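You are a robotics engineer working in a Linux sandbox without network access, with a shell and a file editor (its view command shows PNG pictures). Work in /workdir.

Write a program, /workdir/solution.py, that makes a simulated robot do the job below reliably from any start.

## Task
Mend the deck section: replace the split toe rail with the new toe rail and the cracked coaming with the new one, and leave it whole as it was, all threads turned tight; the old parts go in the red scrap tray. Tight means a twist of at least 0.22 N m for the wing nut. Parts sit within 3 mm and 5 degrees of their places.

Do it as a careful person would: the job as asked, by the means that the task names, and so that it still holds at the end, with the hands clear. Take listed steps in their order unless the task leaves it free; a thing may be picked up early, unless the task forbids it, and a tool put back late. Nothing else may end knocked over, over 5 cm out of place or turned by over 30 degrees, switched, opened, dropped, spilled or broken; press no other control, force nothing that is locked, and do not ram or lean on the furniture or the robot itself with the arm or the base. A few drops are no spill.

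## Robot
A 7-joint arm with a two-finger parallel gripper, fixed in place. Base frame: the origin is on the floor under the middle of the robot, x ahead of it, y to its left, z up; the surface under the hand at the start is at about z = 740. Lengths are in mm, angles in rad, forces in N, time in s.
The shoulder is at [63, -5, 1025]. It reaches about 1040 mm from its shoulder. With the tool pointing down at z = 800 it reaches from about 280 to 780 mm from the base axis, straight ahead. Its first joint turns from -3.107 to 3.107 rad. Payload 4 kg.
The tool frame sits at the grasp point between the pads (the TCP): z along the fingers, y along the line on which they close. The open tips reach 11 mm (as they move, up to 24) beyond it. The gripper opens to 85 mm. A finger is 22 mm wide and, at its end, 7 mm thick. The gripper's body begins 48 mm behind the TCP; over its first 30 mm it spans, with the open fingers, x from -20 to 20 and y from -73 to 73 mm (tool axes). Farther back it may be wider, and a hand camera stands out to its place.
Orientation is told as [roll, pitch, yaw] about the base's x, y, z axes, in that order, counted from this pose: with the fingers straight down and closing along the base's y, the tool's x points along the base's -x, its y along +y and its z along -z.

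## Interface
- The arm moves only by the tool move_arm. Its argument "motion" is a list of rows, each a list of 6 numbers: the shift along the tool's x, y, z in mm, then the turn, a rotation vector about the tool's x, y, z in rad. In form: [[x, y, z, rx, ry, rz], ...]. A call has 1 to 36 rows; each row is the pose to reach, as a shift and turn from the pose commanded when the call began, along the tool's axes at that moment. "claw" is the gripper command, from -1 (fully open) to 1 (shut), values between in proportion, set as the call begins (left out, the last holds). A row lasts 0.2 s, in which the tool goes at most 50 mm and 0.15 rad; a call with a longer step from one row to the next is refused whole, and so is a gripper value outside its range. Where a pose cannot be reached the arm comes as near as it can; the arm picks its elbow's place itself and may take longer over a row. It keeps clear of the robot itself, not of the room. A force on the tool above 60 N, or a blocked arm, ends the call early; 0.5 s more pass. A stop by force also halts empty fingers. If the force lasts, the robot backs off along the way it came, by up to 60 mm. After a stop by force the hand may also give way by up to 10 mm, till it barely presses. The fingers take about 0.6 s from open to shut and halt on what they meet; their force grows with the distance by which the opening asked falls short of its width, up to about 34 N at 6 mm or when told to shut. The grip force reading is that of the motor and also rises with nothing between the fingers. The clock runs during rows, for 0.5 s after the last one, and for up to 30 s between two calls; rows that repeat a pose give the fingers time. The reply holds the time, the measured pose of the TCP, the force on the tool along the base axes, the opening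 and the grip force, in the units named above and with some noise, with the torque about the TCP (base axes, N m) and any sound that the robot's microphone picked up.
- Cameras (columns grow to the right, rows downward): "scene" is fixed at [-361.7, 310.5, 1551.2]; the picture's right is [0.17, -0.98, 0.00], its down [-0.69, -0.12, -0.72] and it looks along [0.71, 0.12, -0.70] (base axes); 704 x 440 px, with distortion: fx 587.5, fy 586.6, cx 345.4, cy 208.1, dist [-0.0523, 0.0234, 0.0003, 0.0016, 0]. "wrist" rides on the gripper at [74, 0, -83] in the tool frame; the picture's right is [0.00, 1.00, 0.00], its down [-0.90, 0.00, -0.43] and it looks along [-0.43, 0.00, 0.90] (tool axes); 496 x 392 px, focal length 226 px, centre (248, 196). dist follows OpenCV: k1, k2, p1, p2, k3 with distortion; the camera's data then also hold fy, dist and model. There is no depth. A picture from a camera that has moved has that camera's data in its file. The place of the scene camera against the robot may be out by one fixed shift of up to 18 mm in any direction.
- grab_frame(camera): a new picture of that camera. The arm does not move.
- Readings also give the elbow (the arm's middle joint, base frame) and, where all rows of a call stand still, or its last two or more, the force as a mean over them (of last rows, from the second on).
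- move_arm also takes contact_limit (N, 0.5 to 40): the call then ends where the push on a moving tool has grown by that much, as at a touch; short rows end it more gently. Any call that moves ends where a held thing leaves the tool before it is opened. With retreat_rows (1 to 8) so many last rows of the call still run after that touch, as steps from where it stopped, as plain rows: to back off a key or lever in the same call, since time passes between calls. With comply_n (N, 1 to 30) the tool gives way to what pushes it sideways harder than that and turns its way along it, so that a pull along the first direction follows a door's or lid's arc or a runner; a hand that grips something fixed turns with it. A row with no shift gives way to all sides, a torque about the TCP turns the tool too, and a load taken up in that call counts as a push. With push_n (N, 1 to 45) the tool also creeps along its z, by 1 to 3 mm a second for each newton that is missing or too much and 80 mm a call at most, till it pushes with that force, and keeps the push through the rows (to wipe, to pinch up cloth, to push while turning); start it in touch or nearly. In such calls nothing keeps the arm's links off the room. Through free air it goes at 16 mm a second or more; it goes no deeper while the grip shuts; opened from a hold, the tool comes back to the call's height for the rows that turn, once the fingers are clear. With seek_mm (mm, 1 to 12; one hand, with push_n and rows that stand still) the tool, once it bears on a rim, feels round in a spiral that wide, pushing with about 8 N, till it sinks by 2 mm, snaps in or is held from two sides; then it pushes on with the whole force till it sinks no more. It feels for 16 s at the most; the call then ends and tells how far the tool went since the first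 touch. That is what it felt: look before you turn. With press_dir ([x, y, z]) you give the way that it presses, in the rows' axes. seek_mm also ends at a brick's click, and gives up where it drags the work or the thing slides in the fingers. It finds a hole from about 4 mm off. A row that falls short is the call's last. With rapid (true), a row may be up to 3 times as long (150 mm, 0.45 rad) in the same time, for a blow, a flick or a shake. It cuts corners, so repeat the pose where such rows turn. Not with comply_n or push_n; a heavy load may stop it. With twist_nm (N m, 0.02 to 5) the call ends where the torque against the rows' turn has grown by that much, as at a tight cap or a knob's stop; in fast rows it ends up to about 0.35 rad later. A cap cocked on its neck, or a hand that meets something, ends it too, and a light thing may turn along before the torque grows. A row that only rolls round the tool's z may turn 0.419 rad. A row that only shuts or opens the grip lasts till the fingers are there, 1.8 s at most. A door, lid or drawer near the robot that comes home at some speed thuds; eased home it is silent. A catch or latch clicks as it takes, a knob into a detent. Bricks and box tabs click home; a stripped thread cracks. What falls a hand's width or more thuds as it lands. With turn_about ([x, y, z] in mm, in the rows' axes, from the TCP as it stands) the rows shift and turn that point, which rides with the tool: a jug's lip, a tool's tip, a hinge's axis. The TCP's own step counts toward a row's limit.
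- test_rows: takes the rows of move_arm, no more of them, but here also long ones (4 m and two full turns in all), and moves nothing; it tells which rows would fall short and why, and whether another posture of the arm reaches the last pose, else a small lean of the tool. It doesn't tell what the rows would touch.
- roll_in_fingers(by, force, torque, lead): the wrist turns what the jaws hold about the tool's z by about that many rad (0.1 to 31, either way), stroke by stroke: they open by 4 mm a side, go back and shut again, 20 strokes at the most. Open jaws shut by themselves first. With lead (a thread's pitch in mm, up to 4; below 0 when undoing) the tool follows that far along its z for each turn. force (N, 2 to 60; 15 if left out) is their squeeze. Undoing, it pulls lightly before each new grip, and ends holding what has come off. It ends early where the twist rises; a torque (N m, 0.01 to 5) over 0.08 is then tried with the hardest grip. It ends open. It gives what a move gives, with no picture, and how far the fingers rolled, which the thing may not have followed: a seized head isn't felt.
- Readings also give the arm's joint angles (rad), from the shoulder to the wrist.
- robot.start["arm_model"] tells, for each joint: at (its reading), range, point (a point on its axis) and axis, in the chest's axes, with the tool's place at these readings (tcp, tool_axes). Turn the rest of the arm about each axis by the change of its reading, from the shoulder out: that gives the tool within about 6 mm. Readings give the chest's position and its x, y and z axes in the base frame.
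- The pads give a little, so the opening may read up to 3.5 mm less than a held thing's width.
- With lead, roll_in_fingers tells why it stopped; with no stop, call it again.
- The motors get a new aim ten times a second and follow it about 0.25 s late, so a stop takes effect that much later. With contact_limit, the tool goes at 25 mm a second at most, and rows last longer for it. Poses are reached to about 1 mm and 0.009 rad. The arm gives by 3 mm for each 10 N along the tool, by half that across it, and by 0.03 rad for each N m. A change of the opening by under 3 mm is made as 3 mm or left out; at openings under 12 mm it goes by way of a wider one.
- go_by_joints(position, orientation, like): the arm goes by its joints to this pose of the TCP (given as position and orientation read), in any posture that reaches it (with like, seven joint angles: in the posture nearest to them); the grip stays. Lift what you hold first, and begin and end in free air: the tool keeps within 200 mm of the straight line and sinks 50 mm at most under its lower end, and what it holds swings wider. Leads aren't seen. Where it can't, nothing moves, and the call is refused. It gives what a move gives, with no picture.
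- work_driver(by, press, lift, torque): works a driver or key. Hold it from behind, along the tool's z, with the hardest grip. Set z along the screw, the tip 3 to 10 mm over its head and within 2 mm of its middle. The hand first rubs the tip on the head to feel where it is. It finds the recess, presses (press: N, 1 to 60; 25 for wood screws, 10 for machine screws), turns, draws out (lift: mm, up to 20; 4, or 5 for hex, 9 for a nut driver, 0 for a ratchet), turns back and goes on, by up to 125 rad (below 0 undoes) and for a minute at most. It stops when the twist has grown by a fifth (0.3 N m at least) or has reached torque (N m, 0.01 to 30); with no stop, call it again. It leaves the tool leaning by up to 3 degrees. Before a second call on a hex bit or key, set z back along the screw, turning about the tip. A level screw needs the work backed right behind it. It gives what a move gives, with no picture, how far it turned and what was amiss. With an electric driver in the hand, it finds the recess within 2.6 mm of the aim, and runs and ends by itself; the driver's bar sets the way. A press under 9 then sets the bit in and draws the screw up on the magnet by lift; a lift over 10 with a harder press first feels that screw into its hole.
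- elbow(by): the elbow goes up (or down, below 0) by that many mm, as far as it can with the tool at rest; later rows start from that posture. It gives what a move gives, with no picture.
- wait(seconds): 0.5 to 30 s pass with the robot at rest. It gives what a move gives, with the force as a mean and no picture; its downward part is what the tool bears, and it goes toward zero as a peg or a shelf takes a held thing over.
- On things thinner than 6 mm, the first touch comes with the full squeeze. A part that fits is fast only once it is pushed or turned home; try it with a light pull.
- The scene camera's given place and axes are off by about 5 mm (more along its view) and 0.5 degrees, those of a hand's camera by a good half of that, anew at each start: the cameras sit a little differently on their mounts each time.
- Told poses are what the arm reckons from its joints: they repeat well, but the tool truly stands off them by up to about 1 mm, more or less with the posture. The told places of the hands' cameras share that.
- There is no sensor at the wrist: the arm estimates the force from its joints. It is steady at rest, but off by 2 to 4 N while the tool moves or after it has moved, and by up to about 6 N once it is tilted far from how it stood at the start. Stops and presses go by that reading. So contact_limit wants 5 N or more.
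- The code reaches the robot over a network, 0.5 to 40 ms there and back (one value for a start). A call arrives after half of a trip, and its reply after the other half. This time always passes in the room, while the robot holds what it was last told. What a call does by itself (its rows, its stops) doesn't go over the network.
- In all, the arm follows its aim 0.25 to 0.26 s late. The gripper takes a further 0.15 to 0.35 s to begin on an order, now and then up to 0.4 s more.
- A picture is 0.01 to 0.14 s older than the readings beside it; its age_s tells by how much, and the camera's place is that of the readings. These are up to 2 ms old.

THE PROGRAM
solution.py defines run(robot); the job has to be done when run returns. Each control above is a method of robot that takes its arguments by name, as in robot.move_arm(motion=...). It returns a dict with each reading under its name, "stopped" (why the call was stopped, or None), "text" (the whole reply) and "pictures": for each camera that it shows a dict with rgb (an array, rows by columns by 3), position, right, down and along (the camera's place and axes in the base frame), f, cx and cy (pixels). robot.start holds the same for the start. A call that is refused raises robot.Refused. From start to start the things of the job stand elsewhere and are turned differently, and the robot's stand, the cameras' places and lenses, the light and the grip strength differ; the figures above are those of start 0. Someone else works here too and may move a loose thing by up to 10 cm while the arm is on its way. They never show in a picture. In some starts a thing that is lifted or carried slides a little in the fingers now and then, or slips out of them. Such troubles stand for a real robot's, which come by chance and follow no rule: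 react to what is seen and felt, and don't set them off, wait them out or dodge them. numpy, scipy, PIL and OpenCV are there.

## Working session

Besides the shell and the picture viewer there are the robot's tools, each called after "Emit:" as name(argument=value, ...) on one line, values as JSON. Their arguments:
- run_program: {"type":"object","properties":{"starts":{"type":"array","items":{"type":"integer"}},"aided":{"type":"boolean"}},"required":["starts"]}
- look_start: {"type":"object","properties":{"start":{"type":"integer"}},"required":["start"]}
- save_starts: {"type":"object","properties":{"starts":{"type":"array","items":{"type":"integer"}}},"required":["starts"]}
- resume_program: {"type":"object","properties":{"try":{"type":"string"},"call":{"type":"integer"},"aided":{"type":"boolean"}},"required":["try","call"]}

Start 0 reads:
t: 0.0
position: [385.9, 250.4, 1117.9]
orientation: [0.0, -0.002, -0.002]
force: [0.0, 0.0, 0.0]
ft_torque: [0.0, 0.0, 0.0]
gripper_width: 85.2
grip_force: 0.1
joint angles: [0.511, 0.239, -0.188, 1.356, 0.045, 1.548, 2.443]
elbow: [149.0, 44.0, 1433.9]
chest position: [-0.0, -0.1, 1024.7]
chest axes: [[1.0, 0.0, 0.0], [0.0, 1.0, 0.0], [0.0, 0.0, 1.0]]
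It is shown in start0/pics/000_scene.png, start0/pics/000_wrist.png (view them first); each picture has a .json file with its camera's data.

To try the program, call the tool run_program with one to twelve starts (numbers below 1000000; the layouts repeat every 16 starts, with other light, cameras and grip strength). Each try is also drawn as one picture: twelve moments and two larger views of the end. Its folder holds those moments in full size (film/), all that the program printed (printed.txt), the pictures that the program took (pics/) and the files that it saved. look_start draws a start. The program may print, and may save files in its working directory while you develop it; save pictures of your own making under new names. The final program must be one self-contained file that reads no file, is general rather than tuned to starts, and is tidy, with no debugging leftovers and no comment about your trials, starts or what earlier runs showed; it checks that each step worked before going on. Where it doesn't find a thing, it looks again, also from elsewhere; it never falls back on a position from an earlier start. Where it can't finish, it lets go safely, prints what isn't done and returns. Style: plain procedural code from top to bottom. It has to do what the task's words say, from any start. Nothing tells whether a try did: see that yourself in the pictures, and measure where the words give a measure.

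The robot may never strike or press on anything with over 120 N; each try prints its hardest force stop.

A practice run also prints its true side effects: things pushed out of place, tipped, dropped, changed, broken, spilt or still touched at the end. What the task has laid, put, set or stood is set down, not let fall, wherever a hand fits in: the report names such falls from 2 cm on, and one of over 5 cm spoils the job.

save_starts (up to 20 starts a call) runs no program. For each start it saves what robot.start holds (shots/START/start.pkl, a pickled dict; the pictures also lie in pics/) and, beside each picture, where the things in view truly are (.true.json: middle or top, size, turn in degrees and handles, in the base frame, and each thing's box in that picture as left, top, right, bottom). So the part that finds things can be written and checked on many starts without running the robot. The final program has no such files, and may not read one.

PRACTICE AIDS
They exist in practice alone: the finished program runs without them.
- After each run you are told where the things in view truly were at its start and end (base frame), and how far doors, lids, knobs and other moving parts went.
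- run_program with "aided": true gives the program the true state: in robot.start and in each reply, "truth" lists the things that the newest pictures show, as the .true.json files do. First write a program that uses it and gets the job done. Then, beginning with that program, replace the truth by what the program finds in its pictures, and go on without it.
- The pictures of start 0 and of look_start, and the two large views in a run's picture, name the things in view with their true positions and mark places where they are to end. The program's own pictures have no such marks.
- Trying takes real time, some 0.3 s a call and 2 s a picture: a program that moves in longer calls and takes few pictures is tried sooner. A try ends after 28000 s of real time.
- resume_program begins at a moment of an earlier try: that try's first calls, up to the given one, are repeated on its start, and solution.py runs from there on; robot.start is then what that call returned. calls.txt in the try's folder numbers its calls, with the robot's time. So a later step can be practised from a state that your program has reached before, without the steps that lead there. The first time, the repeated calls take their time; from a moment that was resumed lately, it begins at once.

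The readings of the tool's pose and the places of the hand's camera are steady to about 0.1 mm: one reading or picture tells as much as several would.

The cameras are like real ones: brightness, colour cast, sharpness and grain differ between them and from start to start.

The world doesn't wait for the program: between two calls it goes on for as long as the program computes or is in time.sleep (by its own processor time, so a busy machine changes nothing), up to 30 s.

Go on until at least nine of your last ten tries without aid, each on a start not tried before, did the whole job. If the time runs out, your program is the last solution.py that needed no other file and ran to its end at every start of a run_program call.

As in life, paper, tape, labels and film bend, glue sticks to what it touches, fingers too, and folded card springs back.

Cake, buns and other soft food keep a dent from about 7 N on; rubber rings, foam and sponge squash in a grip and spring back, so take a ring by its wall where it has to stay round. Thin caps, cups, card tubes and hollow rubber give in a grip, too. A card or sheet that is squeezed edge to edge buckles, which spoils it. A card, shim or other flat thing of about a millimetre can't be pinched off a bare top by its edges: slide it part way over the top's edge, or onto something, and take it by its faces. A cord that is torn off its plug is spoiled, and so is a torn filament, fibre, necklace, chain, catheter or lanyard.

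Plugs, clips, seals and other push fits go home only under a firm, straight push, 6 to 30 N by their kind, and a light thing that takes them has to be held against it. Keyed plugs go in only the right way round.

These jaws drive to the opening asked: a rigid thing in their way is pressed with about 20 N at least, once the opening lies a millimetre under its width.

```bash
cd /workdir; ls -laR . | head -50; cat start0/pics/*.json; nproc; free -g; python3 -c "import cv2, scipy, numpy; print(cv2.__version__, scipy.__version__, numpy.__version__)"
```

```text
.:
total 16
drwxr-xr-x  4 agent agent 4096 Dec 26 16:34 .
drwxr-xr-x 22 root  root  4096 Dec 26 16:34 ..
drwxr-xr-x  2 agent agent 4096 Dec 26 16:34 pics
drwxr-xr-x  3 agent agent 4096 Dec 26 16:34 start0

./pics:
total 8
drwxr-xr-x 2 agent agent 4096 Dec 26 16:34 .
drwxr-xr-x 4 agent agent 4096 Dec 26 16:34 ..

./start0:
total 12
drwxr-xr-x 3 agent agent 4096 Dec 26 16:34 .
drwxr-xr-x 4 agent agent 4096 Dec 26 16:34 ..
drwxr-xr-x 2 agent agent 4096 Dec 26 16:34 pics

./start0/pics:
total 672
drwxr-xr-x 2 agent agent   4096 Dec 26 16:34 .
drwxr-xr-x 3 agent agent   4096 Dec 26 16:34 ..
-rw-r--r-- 1 agent agent    275 Jan  1  1970 000_scene.json
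-rw-r--r-- 1 agent agent 412034 Jan  1  1970 000_scene.png
-rw-r--r-- 1 agent agent    192 Jan  1  1970 000_wrist.json
-rw-r--r-- 1 agent agent 255445 Jan  1  1970 000_wrist.png
{"position": [-361.7, 310.5, 1551.2], "right": [0.1739, -0.9848, 0.0], "down": [-0.6857, -0.1211, -0.7177], "along": [0.7068, 0.1248, -0.6963], "f": 587.5, "cx": 345.4, "cy": 208.1, "fy": 586.6, "dist": [-0.0523, 0.0234, 0.0003, 0.0016, 0], "model": "radial", "age_s": 0.068}{"position": [311.8, 250.1, 1201.7], "right": [0.001, 1.0, -0.0004], "down": [0.9019, -0.0006, 0.432], "along": [0.432, -0.0009, -0.9019], "f": 225.8, "cx": 248.0, "cy": 196.0, "age_s": 0.041}2
               total        used        free      shared  buff/cache   available
Mem:               3           0           3           0           0           3
Swap:              0           0           0
4.12.0 1.16.1 2.3.5
```

View /workdir/start0/pics/000_scene.png

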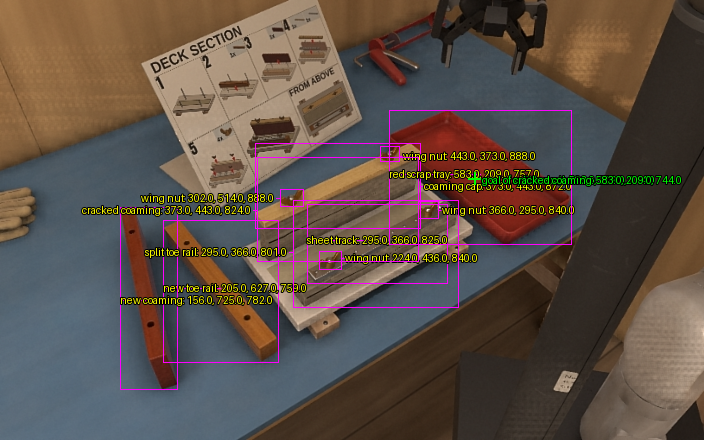

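View /workdir/start0/pics/000_wrist.png

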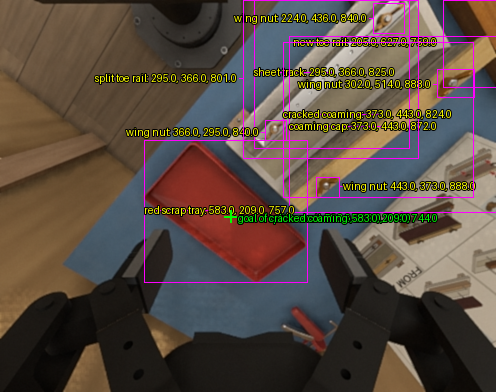

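Emit:
save_starts(starts=[0,1,2,3,4,5,6,7,8,9,10,11,12,13,14,15])

```text
shots/0: start.pkl, pics/000_scene.true.json, pics/000_wrist.true.json
shots/1: start.pkl, pics/000_scene.true.json, pics/000_wrist.true.json
shots/2: start.pkl, pics/000_scene.true.json, pics/000_wrist.true.json
shots/3: start.pkl, pics/000_scene.true.json, pics/000_wrist.true.json
shots/4: start.pkl, pics/000_scene.true.json, pics/000_wrist.true.json
shots/5: start.pkl, pics/000_scene.true.json, pics/000_wrist.true.json
shots/6: start.pkl, pics/000_scene.true.json, pics/000_wrist.true.json
shots/7: start.pkl, pics/000_scene.true.json, pics/000_wrist.true.json
shots/8: start.pkl, pics/000_scene.true.json, pics/000_wrist.true.json
shots/9: start.pkl, pics/000_scene.true.json, pics/000_wrist.true.json
shots/10: start.pkl, pics/000_scene.true.json, pics/000_wrist.true.json
shots/11: start.pkl, pics/000_scene.true.json, pics/000_wrist.true.json
shots/12: start.pkl, pics/000_scene.true.json, pics/000_wrist.true.json
shots/13: start.pkl, pics/000_scene.true.json, pics/000_wrist.true.json
shots/14: start.pkl, pics/000_scene.true.json, pics/000_wrist.true.json
shots/15: start.pkl, pics/000_scene.true.json, pics/000_wrist.true.json
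```

```bash
cd /workdir; ls -la shots/0 shots/0/pics; cat shots/0/pics/000_scene.true.json; python3 -c "
import pickle
d=pickle.load(open('shots/0/start.pkl','rb'))
for k,v in d.items():
    if k=='pictures':
        for c,p in v.items():
            print(c,{a:(b if a!='rgb' else b.shape) for a,b in p.items()})
    else: print(k,repr(v))
"
```

```text
shots/0:
total 1492
drwxr-xr-x  3 agent agent    4096 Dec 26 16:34 .
drwxr-xr-x 18 agent agent    4096 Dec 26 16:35 ..
drwxr-xr-x  2 agent agent    4096 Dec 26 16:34 pics
-rw-r--r--  1 agent agent 1515363 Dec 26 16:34 start.pkl

shots/0/pics:
total 680
drwxr-xr-x 2 agent agent   4096 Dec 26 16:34 .
drwxr-xr-x 3 agent agent   4096 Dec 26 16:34 ..
-rw-r--r-- 1 agent agent    275 Jan  1  1970 000_scene.json
-rw-r--r-- 1 agent agent 418176 Jan  1  1970 000_scene.png
-rw-r--r-- 1 agent agent   1998 Jan  1  1970 000_scene.true.json
-rw-r--r-- 1 agent agent    192 Jan  1  1970 000_wrist.json
-rw-r--r-- 1 agent agent 248364 Jan  1  1970 000_wrist.png
-rw-r--r-- 1 agent agent   1955 Jan  1  1970 000_wrist.true.json
{"time_s": 0.0, "things": [{"name": "new toe rail", "centre": [205.0, 627.0, 759.0], "size": [320.0, 32.0, 38.0], "yaw": 49.0, "tilt": 0, "foot_top_z": [740.0, 778.0], "box": [163, 220, 278, 362]}, {"name": "sheet track", "centre": [295.0, 366.0, 825.0], "size": [270.0, 24.0, 10.0], "yaw": -45.0, "tilt": 0, "foot_top_z": [820.0, 830.0], "box": [307, 204, 447, 283]}, {"name": "new coaming", "centre": [156.0, 725.0, 782.0], "size": [320.0, 24.0, 84.0], "yaw": 32.0, "tilt": 0, "foot_top_z": [740.0, 824.0], "box": [120, 207, 177, 389]}, {"name": "coaming cap", "centre": [373.0, 443.0, 872.0], "size": [320.0, 30.0, 12.0], "yaw": -45.0, "tilt": 0, "foot_top_z": [866.0, 878.0], "box": [255, 143, 420, 228]}, {"name": "wing nut",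 "centre": [224.0, 436.0, 840.0], "size": [41.0, 17.0, 21.0], "yaw": -45.0, "tilt": 0, "foot_top_z": [830.0, 851.0], "box": [319, 251, 341, 269]}, {"name": "wing nut", "centre": [366.0, 295.0, 840.0], "size": [41.0, 17.0, 21.0], "yaw": -45.0, "tilt": 0, "foot_top_z": [830.0, 851.0], "box": [418, 201, 438, 218]}, {"name": "wing nut", "centre": [302.0, 514.0, 888.0], "size": [41.0, 17.0, 21.0], "yaw": -45.0, "tilt": 0, "foot_top_z": [878.0, 899.0], "box": [280, 189, 303, 206]}, {"name": "wing nut", "centre": [443.0, 373.0, 888.0], "size": [41.0, 17.0, 21.0], "yaw": -45.0, "tilt": 0, "foot_top_z": [878.0, 899.0], "box": [380, 146, 399, 161]}, {"name": "split toe rail", "centre": [295.0, 366.0, 801.0], "size": [320.0, 32.0, 38.0], "yaw": -45.0, "tilt": 0, "foot_top_z": [782.0, 820.0], "box": [293, 200, 458, 307]}, {"name": "cracked coaming", "centre": [373.0, 443.0, 824.0], "size": [320.0, 24.0, 84.0], "yaw": -45.0, "tilt": 0, "foot_top_z": [782.0, 866.0], "box": [257, 157, 418, 261]}, {"name": "red scrap tray", "top": [583.0, 209.0, 744.0], "size": [163.0, 343.0], "yaw": -45.0}, {"name": "red scrap tray", "centre": [583.0, 209.0, 757.0], "size": [175.0, 355.0, 35.0], "yaw": -45.0, "tilt": 0, "foot_top_z": [740.0, 775.0], "box": [389, 110, 571, 244]}]}stopped None
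text 't: 0.0\nposition: [385.9, 250.4, 1117.9]\norientation: [0.0, -0.002, -0.002]\nforce: [0.0, 0.0, 0.0]\nft_torque: [0.0, 0.0, 0.0]\ngripper_width: 85.2\ngrip_force: 0.1\njoint angles: [0.511, 0.239, -0.188, 1.356, 0.045, 1.548, 2.443]\nelbow: [149.0, 44.0, 1433.9]\nchest position: [-0.0, -0.1, 1024.7]\nchest axes: [[1.0, 0.0, 0.0], [0.0, 1.0, 0.0], [0.0, 0.0, 1.0]]'
t 0.0
position [385.9, 250.4, 1117.9]
orientation [0.0, -0.002, -0.002]
force [0.0, 0.0, 0.0]
ft_torque [0.0, 0.0, 0.0]
gripper_width 85.2
grip_force 0.1
joint angles [0.511, 0.239, -0.188, 1.356, 0.045, 1.548, 2.443]
elbow [149.0, 44.0, 1433.9]
chest position [-0.0, -0.1, 1024.7]
chest axes [[1.0, 0.0, 0.0], [0.0, 1.0, 0.0], [0.0, 0.0, 1.0]]
scene {'position': array([-361.7,  310.5, 1551.2]), 'right': array([ 0.1739, -0.9848,  0.    ]), 'down': array([-0.6857, -0.1211, -0.7177]), 'along': array([ 0.7068,  0.1248, -0.6963]), 'f': 587.5, 'cx': 345.4, 'cy': 208.1, 'fy': 586.6, 'dist': array([-0.0523,  0.0234,  0.0003,  0.0016,  0.    ]), 'model': 'radial', 'age_s': 0.068, 'rgb': (440, 704, 3)}
wrist {'position': array([ 311.8,  250.1, 1201.7]), 'right': array([ 1.e-03,  1.e+00, -4.e-04]), 'down': array([ 9.019e-01, -6.000e-04,  4.320e-01]), 'along': array([ 4.320e-01, -9.000e-04, -9.019e-01]), 'f': 225.8, 'cx': 248.0, 'cy': 196.0, 'age_s': 0.041, 'rgb': (392, 496, 3)}
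arm_model {'at': [0.51208, 0.23928, -0.1885, 1.35682, 0.0452, 1.54863, 2.44433], 'range': [[-3.05433, 3.05433], [-2.19911, 2.19911], [-3.05433, 3.05433], [0.03491, 2.53073], [-3.05433, 3.05433], [-2.04204, 2.04204], [-3.05433, 3.05433]], 'point': [[60.0, 0.0, -128.4], [62.6, -4.7, 0.0], [109.2, 14.2, 204.4], [148.6, 43.5, 409.0], [304.4, 182.1, 404.9], [385.6, 250.1, 402.7], [385.6, 250.3, 235.2]], 'axis': [[0.0, 0.0, 1.0], [-0.49, 0.8717, 0.0], [-0.2067, -0.1162, -0.9715], [-0.6401, 0.767, 0.0444], [-0.767, -0.6413, 0.0212], [-0.6414, 0.7672, -0.0007], [-0.0012, -0.0001, 1.0]], 'slides': [False, False, False, False, False, False, False], 'tcp': [385.8, 250.3, 93.2], 'tool_axes': [[-1.0, 0.001, -0.0012], [0.001, 1.0, 0.0001], [0.0012, 0.0001, -1.0]]}
```

```bash
cd /workdir; python3 -c "
import json,pickle,numpy as np
for s in range(16):
    d=json.load(open(f'shots/{s}/pics/000_scene.true.json'))
    st=pickle.load(open(f'shots/{s}/start.pkl','rb'))
    print('==',s,st['position'],st['orientation'],st['chest position'],st['joint angles'],st['scene']['position'] if 'scene' in st else '')
    for t in d['things']:
        print('  ',t['name'],t.get('centre',t.get('top')),t['size'],t['yaw'],t.get('tilt'))
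"
python3 -c "
import cv2,numpy as np
ims=[cv2.imread(f'/workdir/shots/{s}/pics/000_scene.png') for s in range(16)]
print([i.shape for i in ims])
for k in range(4):
    a=[cv2.resize(i,(704,440)) for i in ims[4*k:4*k+4]]
    cv2.imwrite(f'/tmp/m{k}.png',np.vstack([np.hstack(a[:2]),np.hstack(a[2:])]))
"
```

```text
== 0 [385.9, 250.4, 1117.9] [0.0, -0.002, -0.002] [-0.0, -0.1, 1024.7] [0.511, 0.239, -0.188, 1.356, 0.045, 1.548, 2.443] 
   new toe rail [205.0, 627.0, 759.0] [320.0, 32.0, 38.0] 49.0 0
   sheet track [295.0, 366.0, 825.0] [270.0, 24.0, 10.0] -45.0 0
   new coaming [156.0, 725.0, 782.0] [320.0, 24.0, 84.0] 32.0 0
   coaming cap [373.0, 443.0, 872.0] [320.0, 30.0, 12.0] -45.0 0
   wing nut [224.0, 436.0, 840.0] [41.0, 17.0, 21.0] -45.0 0
   wing nut [366.0, 295.0, 840.0] [41.0, 17.0, 21.0] -45.0 0
   wing nut [302.0, 514.0, 888.0] [41.0, 17.0, 21.0] -45.0 0
   wing nut [443.0, 373.0, 888.0] [41.0, 17.0, 21.0] -45.0 0
   split toe rail [295.0, 366.0, 801.0] [320.0, 32.0, 38.0] -45.0 0
   cracked coaming [373.0, 443.0, 824.0] [320.0, 24.0, 84.0] -45.0 0
   red scrap tray [583.0, 209.0, 744.0] [163.0, 343.0] -45.0 None
   red scrap tray [583.0, 209.0, 757.0] [175.0, 355.0, 35.0] -45.0 0
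== 1 [391.1, 241.3, 1154.6] [0.0, 0.0, 0.0] [0.2, -0.1, 1024.6] [0.538, 0.237, -0.124, 1.241, 0.028, 1.667, 2.487] 
   new toe rail [271.0, 483.0, 759.0] [320.0, 32.0, 38.0] 47.0 0
   sheet track [401.0, 260.0, 825.0] [270.0, 24.0, 10.0] -45.0 0
   new coaming [276.0, 670.0, 782.0] [320.0, 24.0, 84.0] 67.0 0
   coaming cap [479.0, 337.0, 872.0] [320.0, 30.0, 12.0] -45.0 0
   wing nut [330.0, 330.0, 840.0] [41.0, 17.0, 21.0] -45.0 0
   wing nut [472.0, 189.0, 840.0] [41.0, 17.0, 21.0] -45.0 0
   wing nut [408.0, 408.0, 888.0] [41.0, 17.0, 21.0] -45.0 0
   wing nut [549.0, 267.0, 888.0] [41.0, 17.0, 21.0] -45.0 0
   split toe rail [401.0, 260.0, 801.0] [320.0, 32.0, 38.0] -45.0 0
   cracked coaming [479.0, 337.0, 824.0] [320.0, 24.0, 84.0] -45.0 0
   red scrap tray [689.0, 103.0, 744.0] [163.0, 343.0] -45.0 None
== 2 [183.7, 404.7, 1076.2] [0.002, 0.0, -0.002] [-0.0, -0.1, 1024.9] [1.269, 0.269, -0.003, 1.447, 0.0, 1.426, 1.869] 
   new toe rail [270.0, 567.0, 759.0] [320.0, 32.0, 38.0] -160.0 0
   sheet track [401.0, 330.0, 825.0] [270.0, 24.0, 10.0] -45.0 0
   new coaming [159.0, 674.0, 782.0] [320.0, 24.0, 84.0] 36.0 0
   coaming cap [479.0, 408.0, 872.0] [320.0, 30.0, 12.0] -45.0 0
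   wing nut [330.0, 401.0, 840.0] [41.0, 17.0, 21.0] -45.0 0
   wing nut [472.0, 260.0, 840.0] [41.0, 17.0, 21.0] -45.0 0
   wing nut [408.0, 479.0, 888.0] [41.0, 17.0, 21.0] -45.0 0
   wing nut [549.0, 337.0, 888.0] [41.0, 17.0, 21.0] -45.0 0
   split toe rail [401.0, 330.0, 801.0] [320.0, 32.0, 38.0] -45.0 0
   cracked coaming [479.0, 408.0, 824.0] [320.0, 24.0, 84.0] -45.0 0
   red scrap tray [689.0, 173.0, 744.0] [163.0, 343.0] -45.0 None
== 3 [218.2, 405.0, 1090.0] [0.004, -0.002, 0.0] [0.2, -0.0, 1024.6] [1.316, 0.288, 0.171, 1.375, -0.049, 1.477, 1.993] 
   new toe rail [260.0, 457.0, 759.0] [320.0, 32.0, 38.0] 37.0 0
   sheet track [401.0, 260.0, 825.0] [270.0, 24.0, 10.0] -45.0 0
   new coaming [136.0, 624.0, 782.0] [320.0, 24.0, 84.0] 57.0 0
   coaming cap [479.0, 337.0, 872.0] [320.0, 30.0, 12.0] -45.0 0
   wing nut [330.0, 330.0, 840.0] [41.0, 17.0, 21.0] -45.0 0
   wing nut [472.0, 189.0, 840.0] [41.0, 17.0, 21.0] -45.0 0
   wing nut [408.0, 408.0, 888.0] [41.0, 17.0, 21.0] -45.0 0
   wing nut [549.0, 267.0, 888.0] [41.0, 17.0, 21.0] -45.0 0
   split toe rail [401.0, 260.0, 801.0] [320.0, 32.0, 38.0] -45.0 0
   cracked coaming [479.0, 337.0, 824.0] [320.0, 24.0, 84.0] -45.0 0
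   red scrap tray [689.0, 103.0, 744.0] [163.0, 343.0] -45.0 None
== 4 [-13.4, 375.8, 1099.4] [0.0, 0.0, 0.0] [-0.3, 0.0, 1024.8] [1.672, 0.171, -0.108, 1.497, 0.019, 1.473, 1.361] 
   new toe rail [181.0, 524.0, 759.0] [320.0, 32.0, 38.0] -52.0 0
   sheet track [401.0, 401.0, 825.0] [270.0, 24.0, 10.0] -45.0 0
   new coaming [302.0, 805.0, 782.0] [320.0, 24.0, 84.0] 89.0 0
   coaming cap [479.0, 479.0, 872.0] [320.0, 30.0, 12.0] -45.0 0
   wing nut [330.0, 472.0, 840.0] [41.0, 17.0, 21.0] -45.0 0
   wing nut [472.0, 330.0, 840.0] [41.0, 17.0, 21.0] -45.0 0
   wing nut [408.0, 549.0, 888.0] [41.0, 17.0, 21.0] -45.0 0
   wing nut [549.0, 408.0, 888.0] [41.0, 17.0, 21.0] -45.0 0
   split toe rail [401.0, 401.0, 801.0] [320.0, 32.0, 38.0] -45.0 0
   cracked coaming [479.0, 479.0, 824.0] [320.0, 24.0, 84.0] -45.0 0
   red scrap tray [689.0, 244.0, 744.0] [163.0, 343.0] -45.0 None
== 5 [406.8, 345.9, 1096.2] [0.0, -0.002, -0.002] [-0.0, 0.2, 1024.8] [0.794, 0.428, 0.023, 1.148, -0.009, 1.564, 2.365] 
   new toe rail [254.0, 566.0, 759.0] [320.0, 32.0, 38.0] 43.0 0
   sheet track [401.0, 330.0, 825.0] [270.0, 24.0, 10.0] -45.0 0
   new coaming [195.0, 698.0, 782.0] [320.0, 24.0, 84.0] 78.0 0
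   coaming cap [479.0, 408.0, 872.0] [320.0, 30.0, 12.0] -45.0 0
   wing nut [330.0, 401.0, 840.0] [41.0, 17.0, 21.0] -45.0 0
   wing nut [472.0, 260.0, 840.0] [41.0, 17.0, 21.0] -45.0 0
   wing nut [408.0, 479.0, 888.0] [41.0, 17.0, 21.0] -45.0 0
   wing nut [549.0, 337.0, 888.0] [41.0, 17.0, 21.0] -45.0 0
   split toe rail [401.0, 330.0, 801.0] [320.0, 32.0, 38.0] -45.0 0
   cracked coaming [479.0, 408.0, 824.0] [320.0, 24.0, 84.0] -45.0 0
   red scrap tray [689.0, 173.0, 744.0] [163.0, 343.0] -45.0 None
== 6 [399.1, 228.1, 1149.6] [0.0, 0.0, 0.0] [0.1, -0.2, 1024.7] [0.426, 0.239, -0.225, 1.258, 0.052, 1.649, 2.503] 
   new toe rail [247.0, 580.0, 759.0] [320.0, 32.0, 38.0] 31.0 0
   sheet track [401.0, 330.0, 825.0] [270.0, 24.0, 10.0] -45.0 0
   new coaming [274.0, 756.0, 782.0] [320.0, 24.0, 84.0] 50.0 0
   coaming cap [479.0, 408.0, 872.0] [320.0, 30.0, 12.0] -45.0 0
   wing nut [330.0, 401.0, 840.0] [41.0, 17.0, 21.0] -45.0 0
   wing nut [472.0, 260.0, 840.0] [41.0, 17.0, 21.0] -45.0 0
   wing nut [408.0, 479.0, 888.0] [41.0, 17.0, 21.0] -45.0 0
   wing nut [549.0, 337.0, 888.0] [41.0, 17.0, 21.0] -45.0 0
   split toe rail [401.0, 330.0, 801.0] [320.0, 32.0, 38.0] -45.0 0
   cracked coaming [479.0, 408.0, 824.0] [320.0, 24.0, 84.0] -45.0 0
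   red scrap tray [689.0, 173.0, 744.0] [163.0, 343.0] -45.0 None
== 7 [460.0, -0.8, 1102.8] [0.0, 0.0, 0.0] [-0.2, -0.1, 1024.9] [0.942, 0.602, 1.696, 1.471, -0.606, 1.724, -2.464] 
   new toe rail [358.0, 515.0, 759.0] [320.0, 32.0, 38.0] 23.0 0
   sheet track [472.0, 260.0, 825.0] [270.0, 24.0, 10.0] -45.0 0
   new coaming [208.0, 603.0, 782.0] [320.0, 24.0, 84.0] -156.0 0
   coaming cap [549.0, 337.0, 872.0] [320.0, 30.0, 12.0] -45.0 0
   wing nut [401.0, 330.0, 840.0] [41.0, 17.0, 21.0] -45.0 0
   wing nut [542.0, 189.0, 840.0] [41.0, 17.0, 21.0] -45.0 0
   wing nut [479.0, 408.0, 888.0] [41.0, 17.0, 21.0] -45.0 0
   wing nut [620.0, 267.0, 888.0] [41.0, 17.0, 21.0] -45.0 0
   split toe rail [472.0, 260.0, 801.0] [320.0, 32.0, 38.0] -45.0 0
   cracked coaming [549.0, 337.0, 824.0] [320.0, 24.0, 84.0] -45.0 0
   red scrap tray [760.0, 103.0, 744.0] [163.0, 343.0] -45.0 None
== 8 [294.0, 235.0, 1171.9] [0.0, 0.0, 0.0] [-0.1, -0.0, 1024.6] [0.763, 0.045, -0.023, 1.41, 0.002, 1.686, 2.356] 
   new toe rail [325.0, 671.0, 759.0] [320.0, 32.0, 38.0] 38.0 0
   sheet track [366.0, 366.0, 825.0] [270.0, 24.0, 10.0] -45.0 0
   new coaming [218.0, 755.0, 782.0] [320.0, 24.0, 84.0] 23.0 0
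   coaming cap [443.0, 443.0, 872.0] [320.0, 30.0, 12.0] -45.0 0
   wing nut [295.0, 436.0, 840.0] [41.0, 17.0, 21.0] -45.0 0
   wing nut [436.0, 295.0, 840.0] [41.0, 17.0, 21.0] -45.0 0
   wing nut [373.0, 514.0, 888.0] [41.0, 17.0, 21.0] -45.0 0
   wing nut [514.0, 373.0, 888.0] [41.0, 17.0, 21.0] -45.0 0
   split toe rail [366.0, 366.0, 801.0] [320.0, 32.0, 38.0] -45.0 0
   cracked coaming [443.0, 443.0, 824.0] [320.0, 24.0, 84.0] -45.0 0
   red scrap tray [654.0, 209.0, 744.0] [163.0, 343.0] -45.0 None
== 9 [400.7, 225.4, 1152.4] [0.0, 0.0, 0.0] [0.2, -0.0, 1024.8] [0.419, 0.239, -0.225, 1.25, 0.054, 1.66, 2.508] 
   new toe rail [406.0, 532.0, 759.0] [320.0, 32.0, 38.0] 44.0 0
   sheet track [507.0, 295.0, 825.0] [270.0, 24.0, 10.0] -45.0 0
   new coaming [350.0, 617.0, 782.0] [320.0, 24.0, 84.0] -135.0 0
   coaming cap [585.0, 373.0, 872.0] [320.0, 30.0, 12.0] -45.0 0
   wing nut [436.0, 366.0, 840.0] [41.0, 17.0, 21.0] -45.0 0
   wing nut [578.0, 224.0, 840.0] [41.0, 17.0, 21.0] -45.0 0
   wing nut [514.0, 443.0, 888.0] [41.0, 17.0, 21.0] -45.0 0
   wing nut [655.0, 302.0, 888.0] [41.0, 17.0, 21.0] -45.0 0
   split toe rail [507.0, 295.0, 801.0] [320.0, 32.0, 38.0] -45.0 0
   cracked coaming [585.0, 373.0, 824.0] [320.0, 24.0, 84.0] -45.0 0
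   red scrap tray [795.0, 138.0, 744.0] [163.0, 343.0] -45.0 None
== 10 [25.0, 375.4, 1157.5] [0.0, -0.002, 0.004] [-0.1, 0.2, 1024.7] [1.662, 0.152, 0.0, 1.335, 0.002, 1.655, 1.484] 
   new toe rail [200.0, 607.0, 759.0] [320.0, 32.0, 38.0] 55.0 0
   sheet track [330.0, 401.0, 825.0] [270.0, 24.0, 10.0] -45.0 0
   new coaming [175.0, 765.0, 782.0] [320.0, 24.0, 84.0] 54.0 0
   coaming cap [408.0, 479.0, 872.0] [320.0, 30.0, 12.0] -45.0 0
   wing nut [260.0, 472.0, 840.0] [41.0, 17.0, 21.0] -45.0 0
   wing nut [401.0, 330.0, 840.0] [41.0, 17.0, 21.0] -45.0 0
   wing nut [337.0, 549.0, 888.0] [41.0, 17.0, 21.0] -45.0 0
   wing nut [479.0, 408.0, 888.0] [41.0, 17.0, 21.0] -45.0 0
   split toe rail [330.0, 401.0, 801.0] [320.0, 32.0, 38.0] -45.0 0
   cracked coaming [408.0, 479.0, 824.0] [320.0, 24.0, 84.0] -45.0 0
   red scrap tray [619.0, 244.0, 744.0] [163.0, 343.0] -45.0 None
== 11 [406.6, 214.7, 1105.1] [0.0, 0.0, 0.0] [-0.1, -0.2, 1024.8] [0.283, 0.248, -0.36, 1.4, 0.086, 1.51, 2.505] 
   new toe rail [371.0, 610.0, 759.0] [320.0, 32.0, 38.0] 37.0 0
   sheet track [436.0, 366.0, 825.0] [270.0, 24.0, 10.0] -45.0 0
   new coaming [221.0, 778.0, 782.0] [320.0, 24.0, 84.0] -72.0 0
   coaming cap [514.0, 443.0, 872.0] [320.0, 30.0, 12.0] -45.0 0
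   wing nut [366.0, 436.0, 840.0] [41.0, 17.0, 21.0] -45.0 0
   wing nut [507.0, 295.0, 840.0] [41.0, 17.0, 21.0] -45.0 0
   wing nut [443.0, 514.0, 888.0] [41.0, 17.0, 21.0] -45.0 0
   wing nut [585.0, 373.0, 888.0] [41.0, 17.0, 21.0] -45.0 0
   split toe rail [436.0, 366.0, 801.0] [320.0, 32.0, 38.0] -45.0 0
   cracked coaming [514.0, 443.0, 824.0] [320.0, 24.0, 84.0] -45.0 0
   red scrap tray [725.0, 209.0, 744.0] [163.0, 343.0] -45.0 None
== 12 [427.0, -26.4, 1118.5] [0.0, -0.002, 0.0] [0.0, 0.2, 1024.6] [2.049, -0.642, 1.328, 1.515, 0.635, 1.758, 2.501] 
   new toe rail [373.0, 539.0, 759.0] [320.0, 32.0, 38.0] 50.0 0
   sheet track [401.0, 260.0, 825.0] [270.0, 24.0, 10.0] -45.0 0
   new coaming [231.0, 674.0, 782.0] [320.0, 24.0, 84.0] -174.0 0
   coaming cap [479.0, 337.0, 872.0] [320.0, 30.0, 12.0] -45.0 0
   wing nut [330.0, 330.0, 840.0] [41.0, 17.0, 21.0] -45.0 0
   wing nut [472.0, 189.0, 840.0] [41.0, 17.0, 21.0] -45.0 0
   wing nut [408.0, 408.0, 888.0] [41.0, 17.0, 21.0] -45.0 0
   wing nut [549.0, 267.0, 888.0] [41.0, 17.0, 21.0] -45.0 0
   split toe rail [401.0, 260.0, 801.0] [320.0, 32.0, 38.0] -45.0 0
   cracked coaming [479.0, 337.0, 824.0] [320.0, 24.0, 84.0] -45.0 0
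   red scrap tray [689.0, 103.0, 744.0] [163.0, 343.0] -45.0 None
== 13 [521.6, 153.8, 1097.6] [0.0, 0.0, -0.002] [0.2, 0.3, 1024.8] [-0.068, 0.508, -0.712, 1.138, 0.323, 1.604, 2.573] 
   new toe rail [336.0, 603.0, 759.0] [320.0, 32.0, 38.0] -136.0 0
   sheet track [401.0, 330.0, 825.0] [270.0, 24.0, 10.0] -45.0 0
   new coaming [246.0, 697.0, 782.0] [320.0, 24.0, 84.0] 61.0 0
   coaming cap [479.0, 408.0, 872.0] [320.0, 30.0, 12.0] -45.0 0
   wing nut [330.0, 401.0, 840.0] [41.0, 17.0, 21.0] -45.0 0
   wing nut [472.0, 260.0, 840.0] [41.0, 17.0, 21.0] -45.0 0
   wing nut [408.0, 479.0, 888.0] [41.0, 17.0, 21.0] -45.0 0
   wing nut [549.0, 337.0, 888.0] [41.0, 17.0, 21.0] -45.0 0
   split toe rail [401.0, 330.0, 801.0] [320.0, 32.0, 38.0] -45.0 0
   cracked coaming [479.0, 408.0, 824.0] [320.0, 24.0, 84.0] -45.0 0
   red scrap tray [689.0, 173.0, 744.0] [163.0, 343.0] -45.0 None
   red scrap tray [689.0, 173.0, 757.0] [175.0, 355.0, 35.0] -45.0 0
== 14 [137.3, 350.3, 1098.7] [0.0, 0.0, 0.002] [-0.2, 0.0, 1024.7] [1.332, 0.11, -0.021, 1.573, 0.002, 1.459, 1.791] 
   new toe rail [368.0, 573.0, 759.0] [320.0, 32.0, 38.0] 55.0 0
   sheet track [472.0, 260.0, 825.0] [270.0, 24.0, 10.0] -45.0 0
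   new coaming [248.0, 620.0, 782.0] [320.0, 24.0, 84.0] 41.0 0
   coaming cap [549.0, 337.0, 872.0] [320.0, 30.0, 12.0] -45.0 0
   wing nut [401.0, 330.0, 840.0] [41.0, 17.0, 21.0] -45.0 0
   wing nut [542.0, 189.0, 840.0] [41.0, 17.0, 21.0] -45.0 0
   wing nut [479.0, 408.0, 888.0] [41.0, 17.0, 21.0] -45.0 0
   wing nut [620.0, 267.0, 888.0] [41.0, 17.0, 21.0] -45.0 0
   split toe rail [472.0, 260.0, 801.0] [320.0, 32.0, 38.0] -45.0 0
   cracked coaming [549.0, 337.0, 824.0] [320.0, 24.0, 84.0] -45.0 0
   red scrap tray [760.0, 103.0, 744.0] [163.0, 343.0] -45.0 None
== 15 [270.3, -262.0, 1129.9] [-0.002, -0.002, 0.0] [-0.1, -0.1, 1024.8] [-0.86, 0.049, 0.04, 1.541, -0.002, 1.552, -2.241] 
   new toe rail [636.0, 208.0, 759.0] [320.0, 32.0, 38.0] 2.0 0
   sheet track [567.0, 0.0, 825.0] [270.0, 24.0, 10.0] -90.0 0
   new coaming [634.0, 377.0, 782.0] [320.0, 24.0, 84.0] -18.0 0
   coaming cap [677.0, 0.0, 872.0] [320.0, 30.0, 12.0] -90.0 0
   wing nut [567.0, 100.0, 840.0] [41.0, 17.0, 21.0] -90.0 0
   wing nut [567.0, -100.0, 840.0] [41.0, 17.0, 21.0] -90.0 0
   wing nut [677.0, 100.0, 888.0] [41.0, 17.0, 21.0] -90.0 0
   wing nut [677.0, -100.0, 888.0] [41.0, 17.0, 21.0] -90.0 0
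   split toe rail [567.0, 0.0, 801.0] [320.0, 32.0, 38.0] -90.0 0
   cracked coaming [677.0, 0.0, 824.0] [320.0, 24.0, 84.0] -90.0 0
   red scrap tray [660.0, -315.0, 744.0] [163.0, 343.0] -90.0 None
[(440, 704, 3), (440, 704, 3), (440, 704, 3), (440, 704, 3), (440, 704, 3), (440, 704, 3), (440, 704, 3), (440, 704, 3), (440, 704, 3), (440, 704, 3), (440, 704, 3), (440, 704, 3), (440, 704, 3), (440, 704, 3), (440, 704, 3), (440, 704, 3)]
```

View /tmp/m0.png

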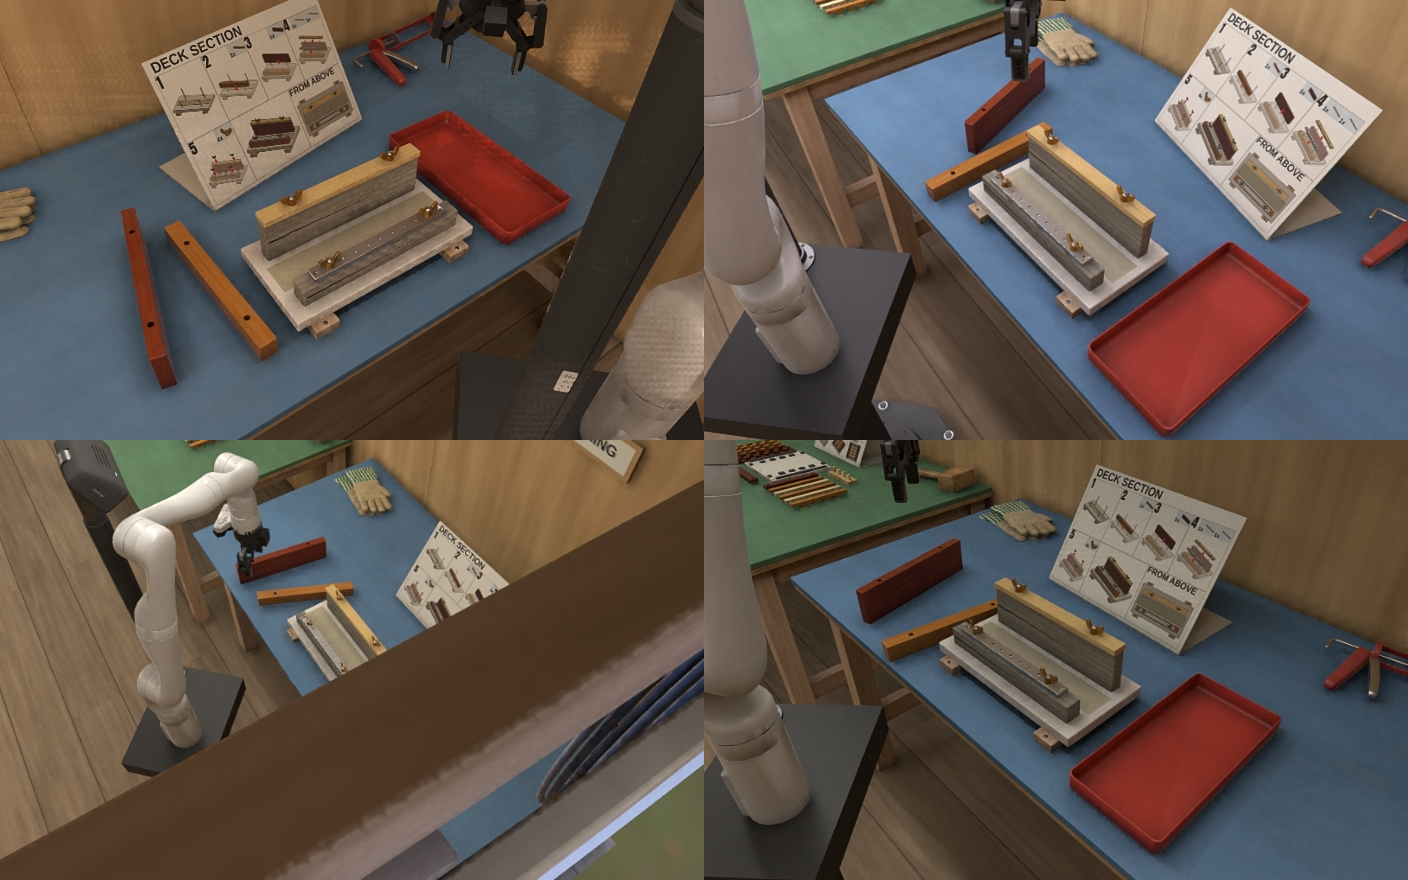

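View /tmp/m1.png

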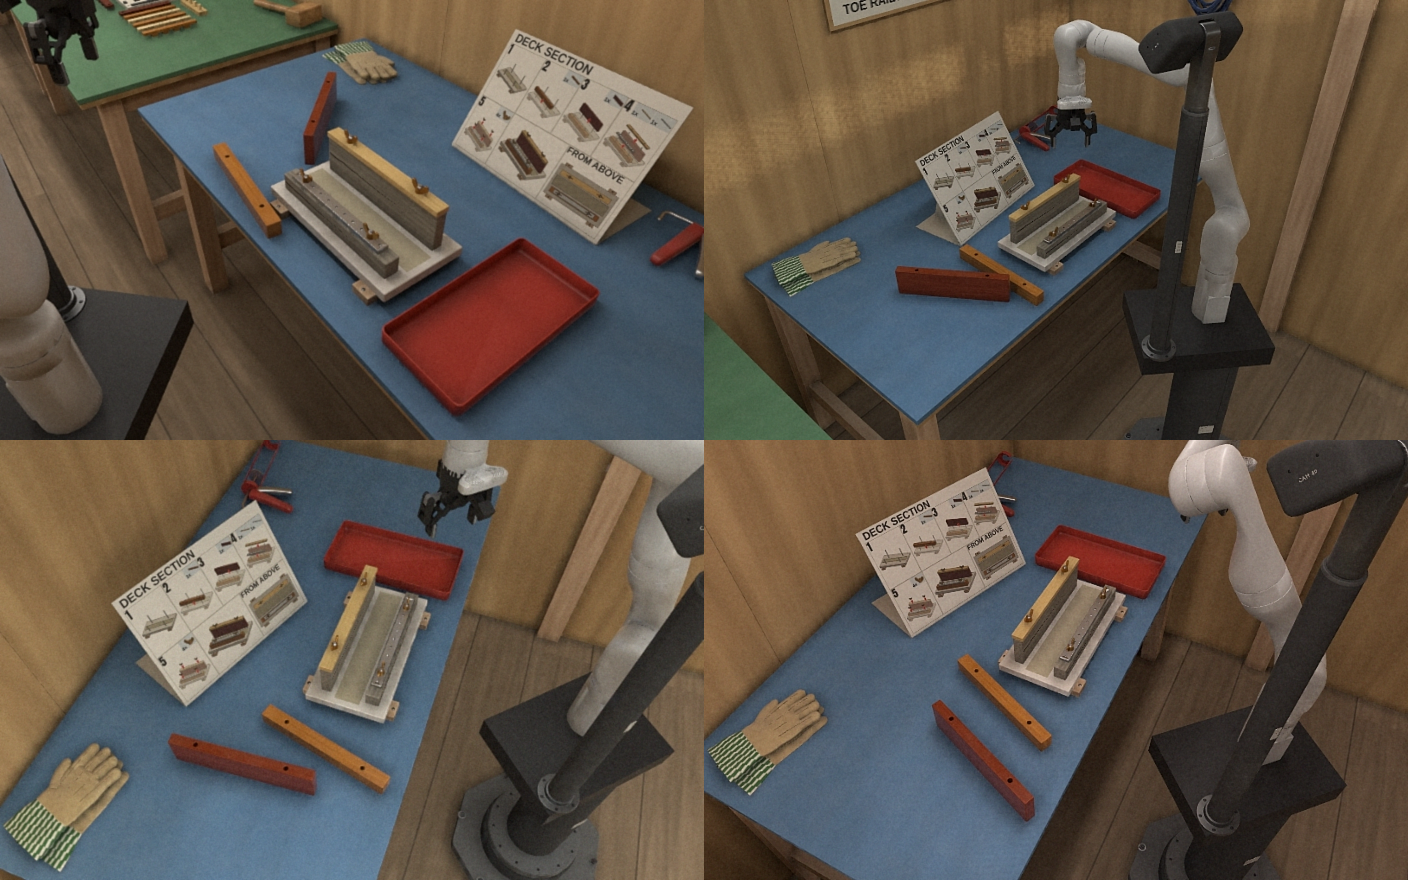

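View /tmp/m2.png

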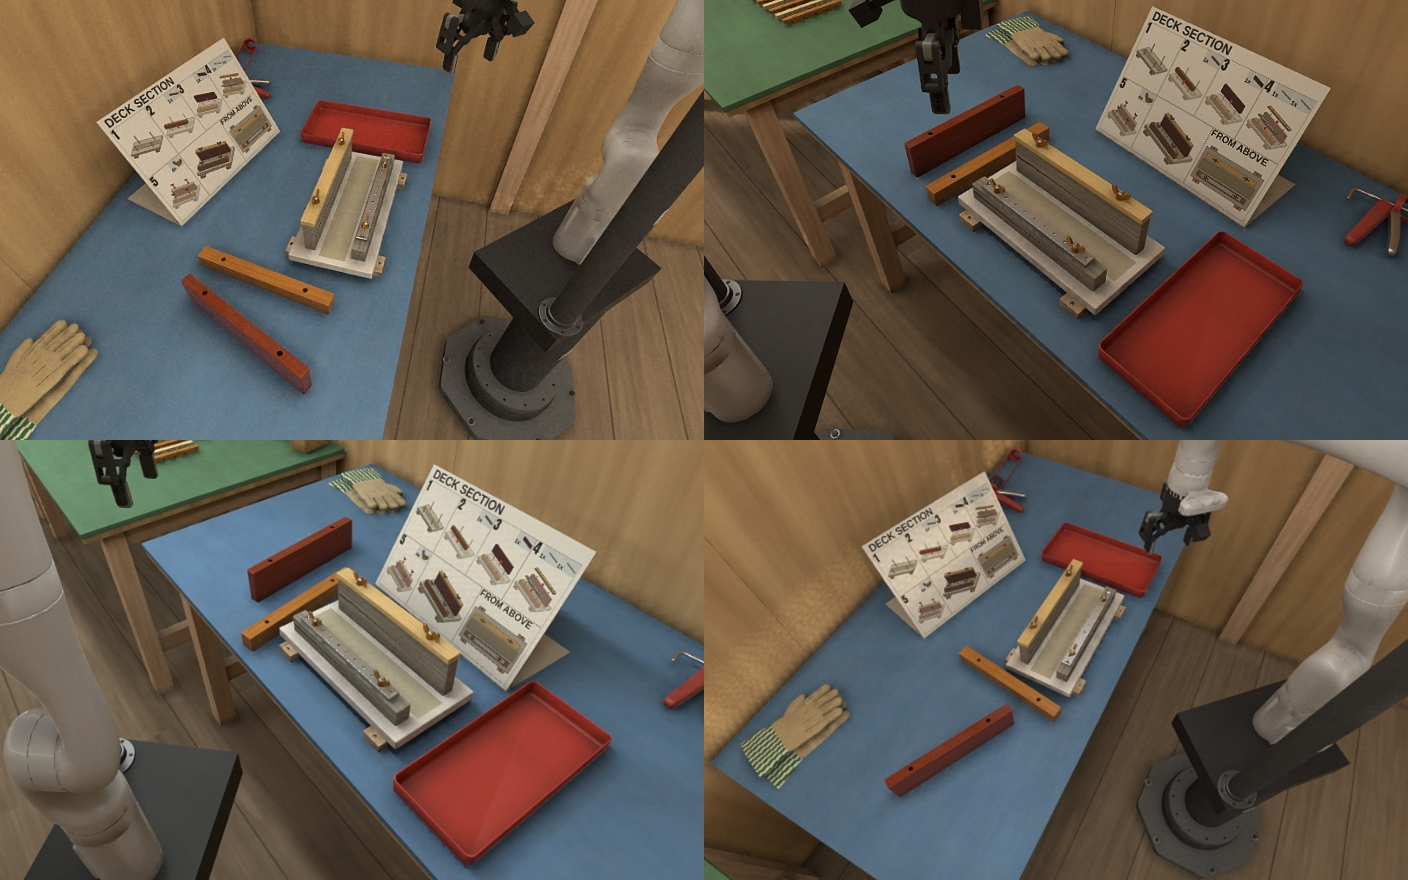

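View /tmp/m3.png

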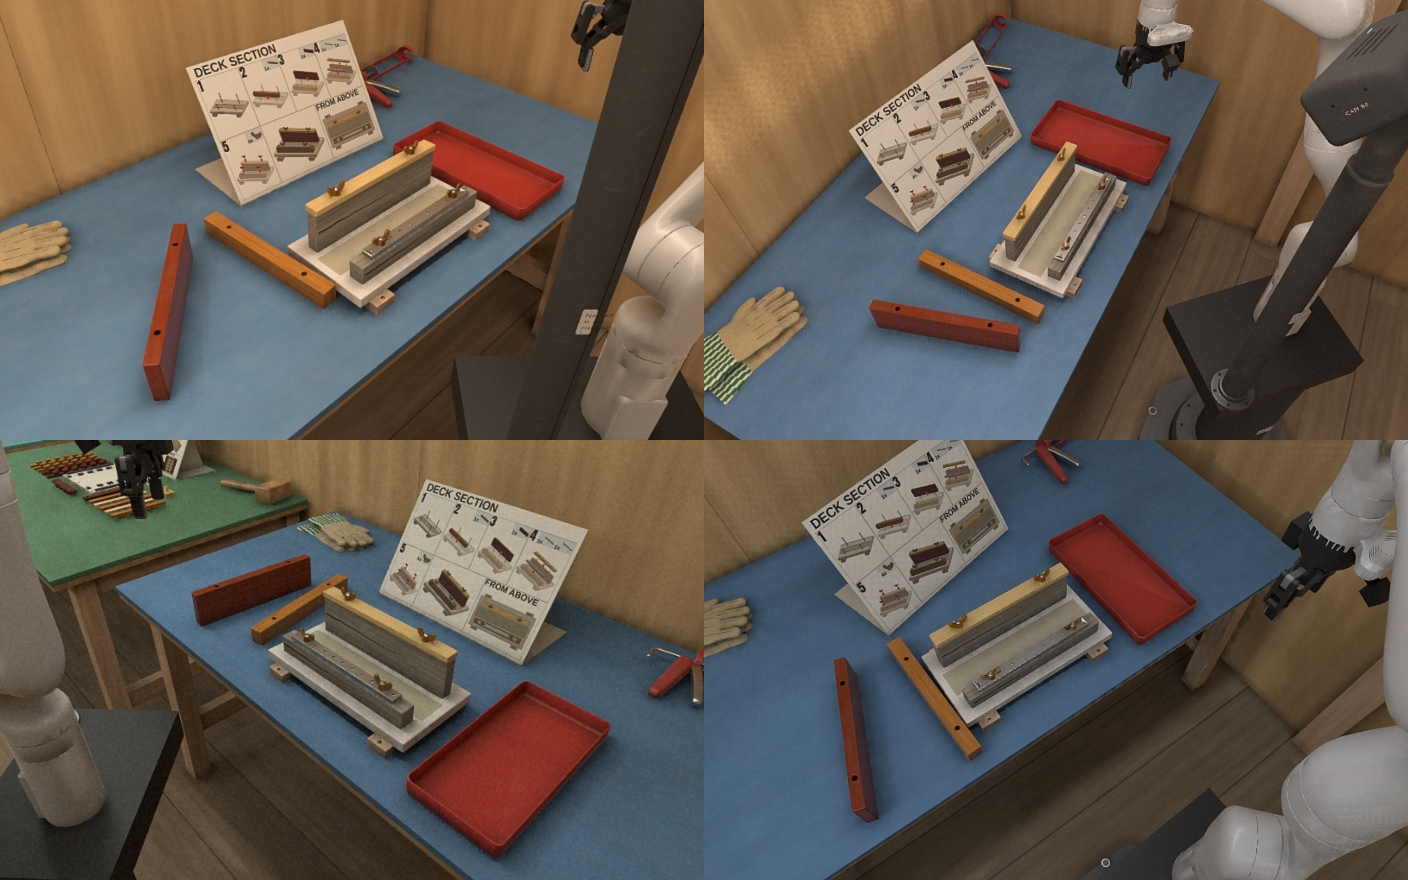

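```bash
cd /workdir; python3 -c "
import cv2,numpy as np
i=cv2.imread('shots/9/pics/000_scene.png')
a=cv2.resize(i[0:230,380:640],None,fx=4,fy=4,interpolation=cv2.INTER_CUBIC)
cv2.imwrite('/tmp/a.png',a)
ims=[cv2.imread(f'/workdir/shots/{s}/pics/000_wrist.png') for s in range(16)]
print([i.shape for i in ims])
ims=[cv2.resize(i,(372,294)) for i in ims]
cv2.imwrite('/tmp/b.png',np.vstack([np.hstack(ims[4*k:4*k+4]) for k in range(4)]))
"
python3 -c "
import pickle,numpy as np
np.set_printoptions(precision=3,suppress=True)
for s in range(16):
    st=pickle.load(open(f'shots/{s}/start.pkl','rb'))
    w=st['pictures']['wrist']; c=st['pictures']['scene']
    print(s,w['position']-st['position'],w['along'],w['right'],w['f'],w['cx'],w['cy'],w.get('dist'),'|',c['position'],c['f'],c.get('model'))
"
```

```text
[(392, 496, 3), (392, 496, 3), (392, 496, 3), (392, 496, 3), (392, 496, 3), (392, 496, 3), (392, 496, 3), (392, 496, 3), (392, 496, 3), (392, 496, 3), (392, 496, 3), (392, 496, 3), (392, 496, 3), (392, 496, 3), (392, 496, 3), (392, 496, 3)]
0 [-74.1  -0.3  83.8] [ 0.432 -0.001 -0.902] [ 0.001  1.    -0.   ] 225.8 248.0 196.0 None | [-361.7  310.5 1551.2] 587.5 radial
1 [-76.7  -0.1  87.8] [ 0.431  0.001 -0.902] [0.    1.    0.001] 225.8 248.0 196.0 None | [ 499.2 -387.4 1517.2] 535.8 radial
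2 [-76.7   0.1  87.2] [ 0.43   0.002 -0.903] [0.002 1.    0.003] 225.8 248.0 196.0 None | [ 685.6 -619.8 2301.9] 587.5 radial
3 [-76.   -0.2  87.4] [ 0.43   0.003 -0.902] [0.    1.    0.004] 225.8 248.0 196.0 None | [ 482.4 -511.3 1429.5] 533.8 radial
4 [-76.6  -0.5  87.6] [ 0.431  0.001 -0.902] [-0.001  1.     0.   ] 225.8 248.0 196.0 None | [ 511.  -333.1 1477.3] 527.2 radial
5 [-76.4  -0.5  87.6] [ 0.432  0.001 -0.902] [0.001 1.    0.002] 225.8 248.0 196.0 None | [-1062.9   552.4  1891.9] 587.5 radial
6 [-76.8   0.2  87.7] [ 0.433  0.001 -0.901] [0.    1.    0.001] 225.8 248.0 196.0 None | [-284.2  784.7 1950.5] 587.5 radial
7 [-76.3   0.4  87.5] [ 0.431 -0.    -0.902] [ 0.  1. -0.] 225.8 248.0 196.0 None | [-413.8  653.6 1847.5] 561.2 radial
8 [-77.   -0.3  87.5] [ 0.43   0.001 -0.903] [-0.001  1.     0.   ] 225.8 248.0 196.0 None | [-205.4  777.2 1577.4] 437.4 radial
9 [-76.1   0.3  87.3] [ 0.429  0.    -0.903] [0.001 1.    0.001] 225.8 248.0 196.0 None | [ 536.  -374.7 1544.8] 540.5 radial
10 [-75.9  -0.1  87.5] [ 0.432  0.001 -0.902] [-0.003  1.    -0.001] 225.8 248.0 196.0 None | [ 427.6 -314.8 1529.3] 539.1 radial
11 [-75.6  -0.3  87.8] [ 0.43   0.    -0.903] [0.001 1.    0.001] 225.8 248.0 196.0 None | [-167.5  658.5 1741. ] 420.0 radial
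12 [-76.7   0.4  87.6] [ 0.432 -0.001 -0.902] [ 0.002  1.    -0.   ] 225.8 248.0 196.0 None | [-426.5  374.3 1489.5] 587.5 radial
13 [-76.4  -0.3  87.3] [ 0.43  -0.001 -0.903] [ 0.     1.    -0.001] 225.8 248.0 196.0 None | [-383.3  672.6 1908.2] 587.5 radial
14 [-75.9   0.   87.2] [ 0.43   0.    -0.903] [-0.002  1.    -0.001] 225.8 248.0 196.0 None | [ 493.6 -513.7 1418. ] 528.6 radial
15 [-76.1   0.6  87.6] [ 0.433 -0.002 -0.901] [-0.     1.    -0.002] 225.8 248.0 196.0 None | [ 117.5  286.9 1727.3] 514.3 radial
```

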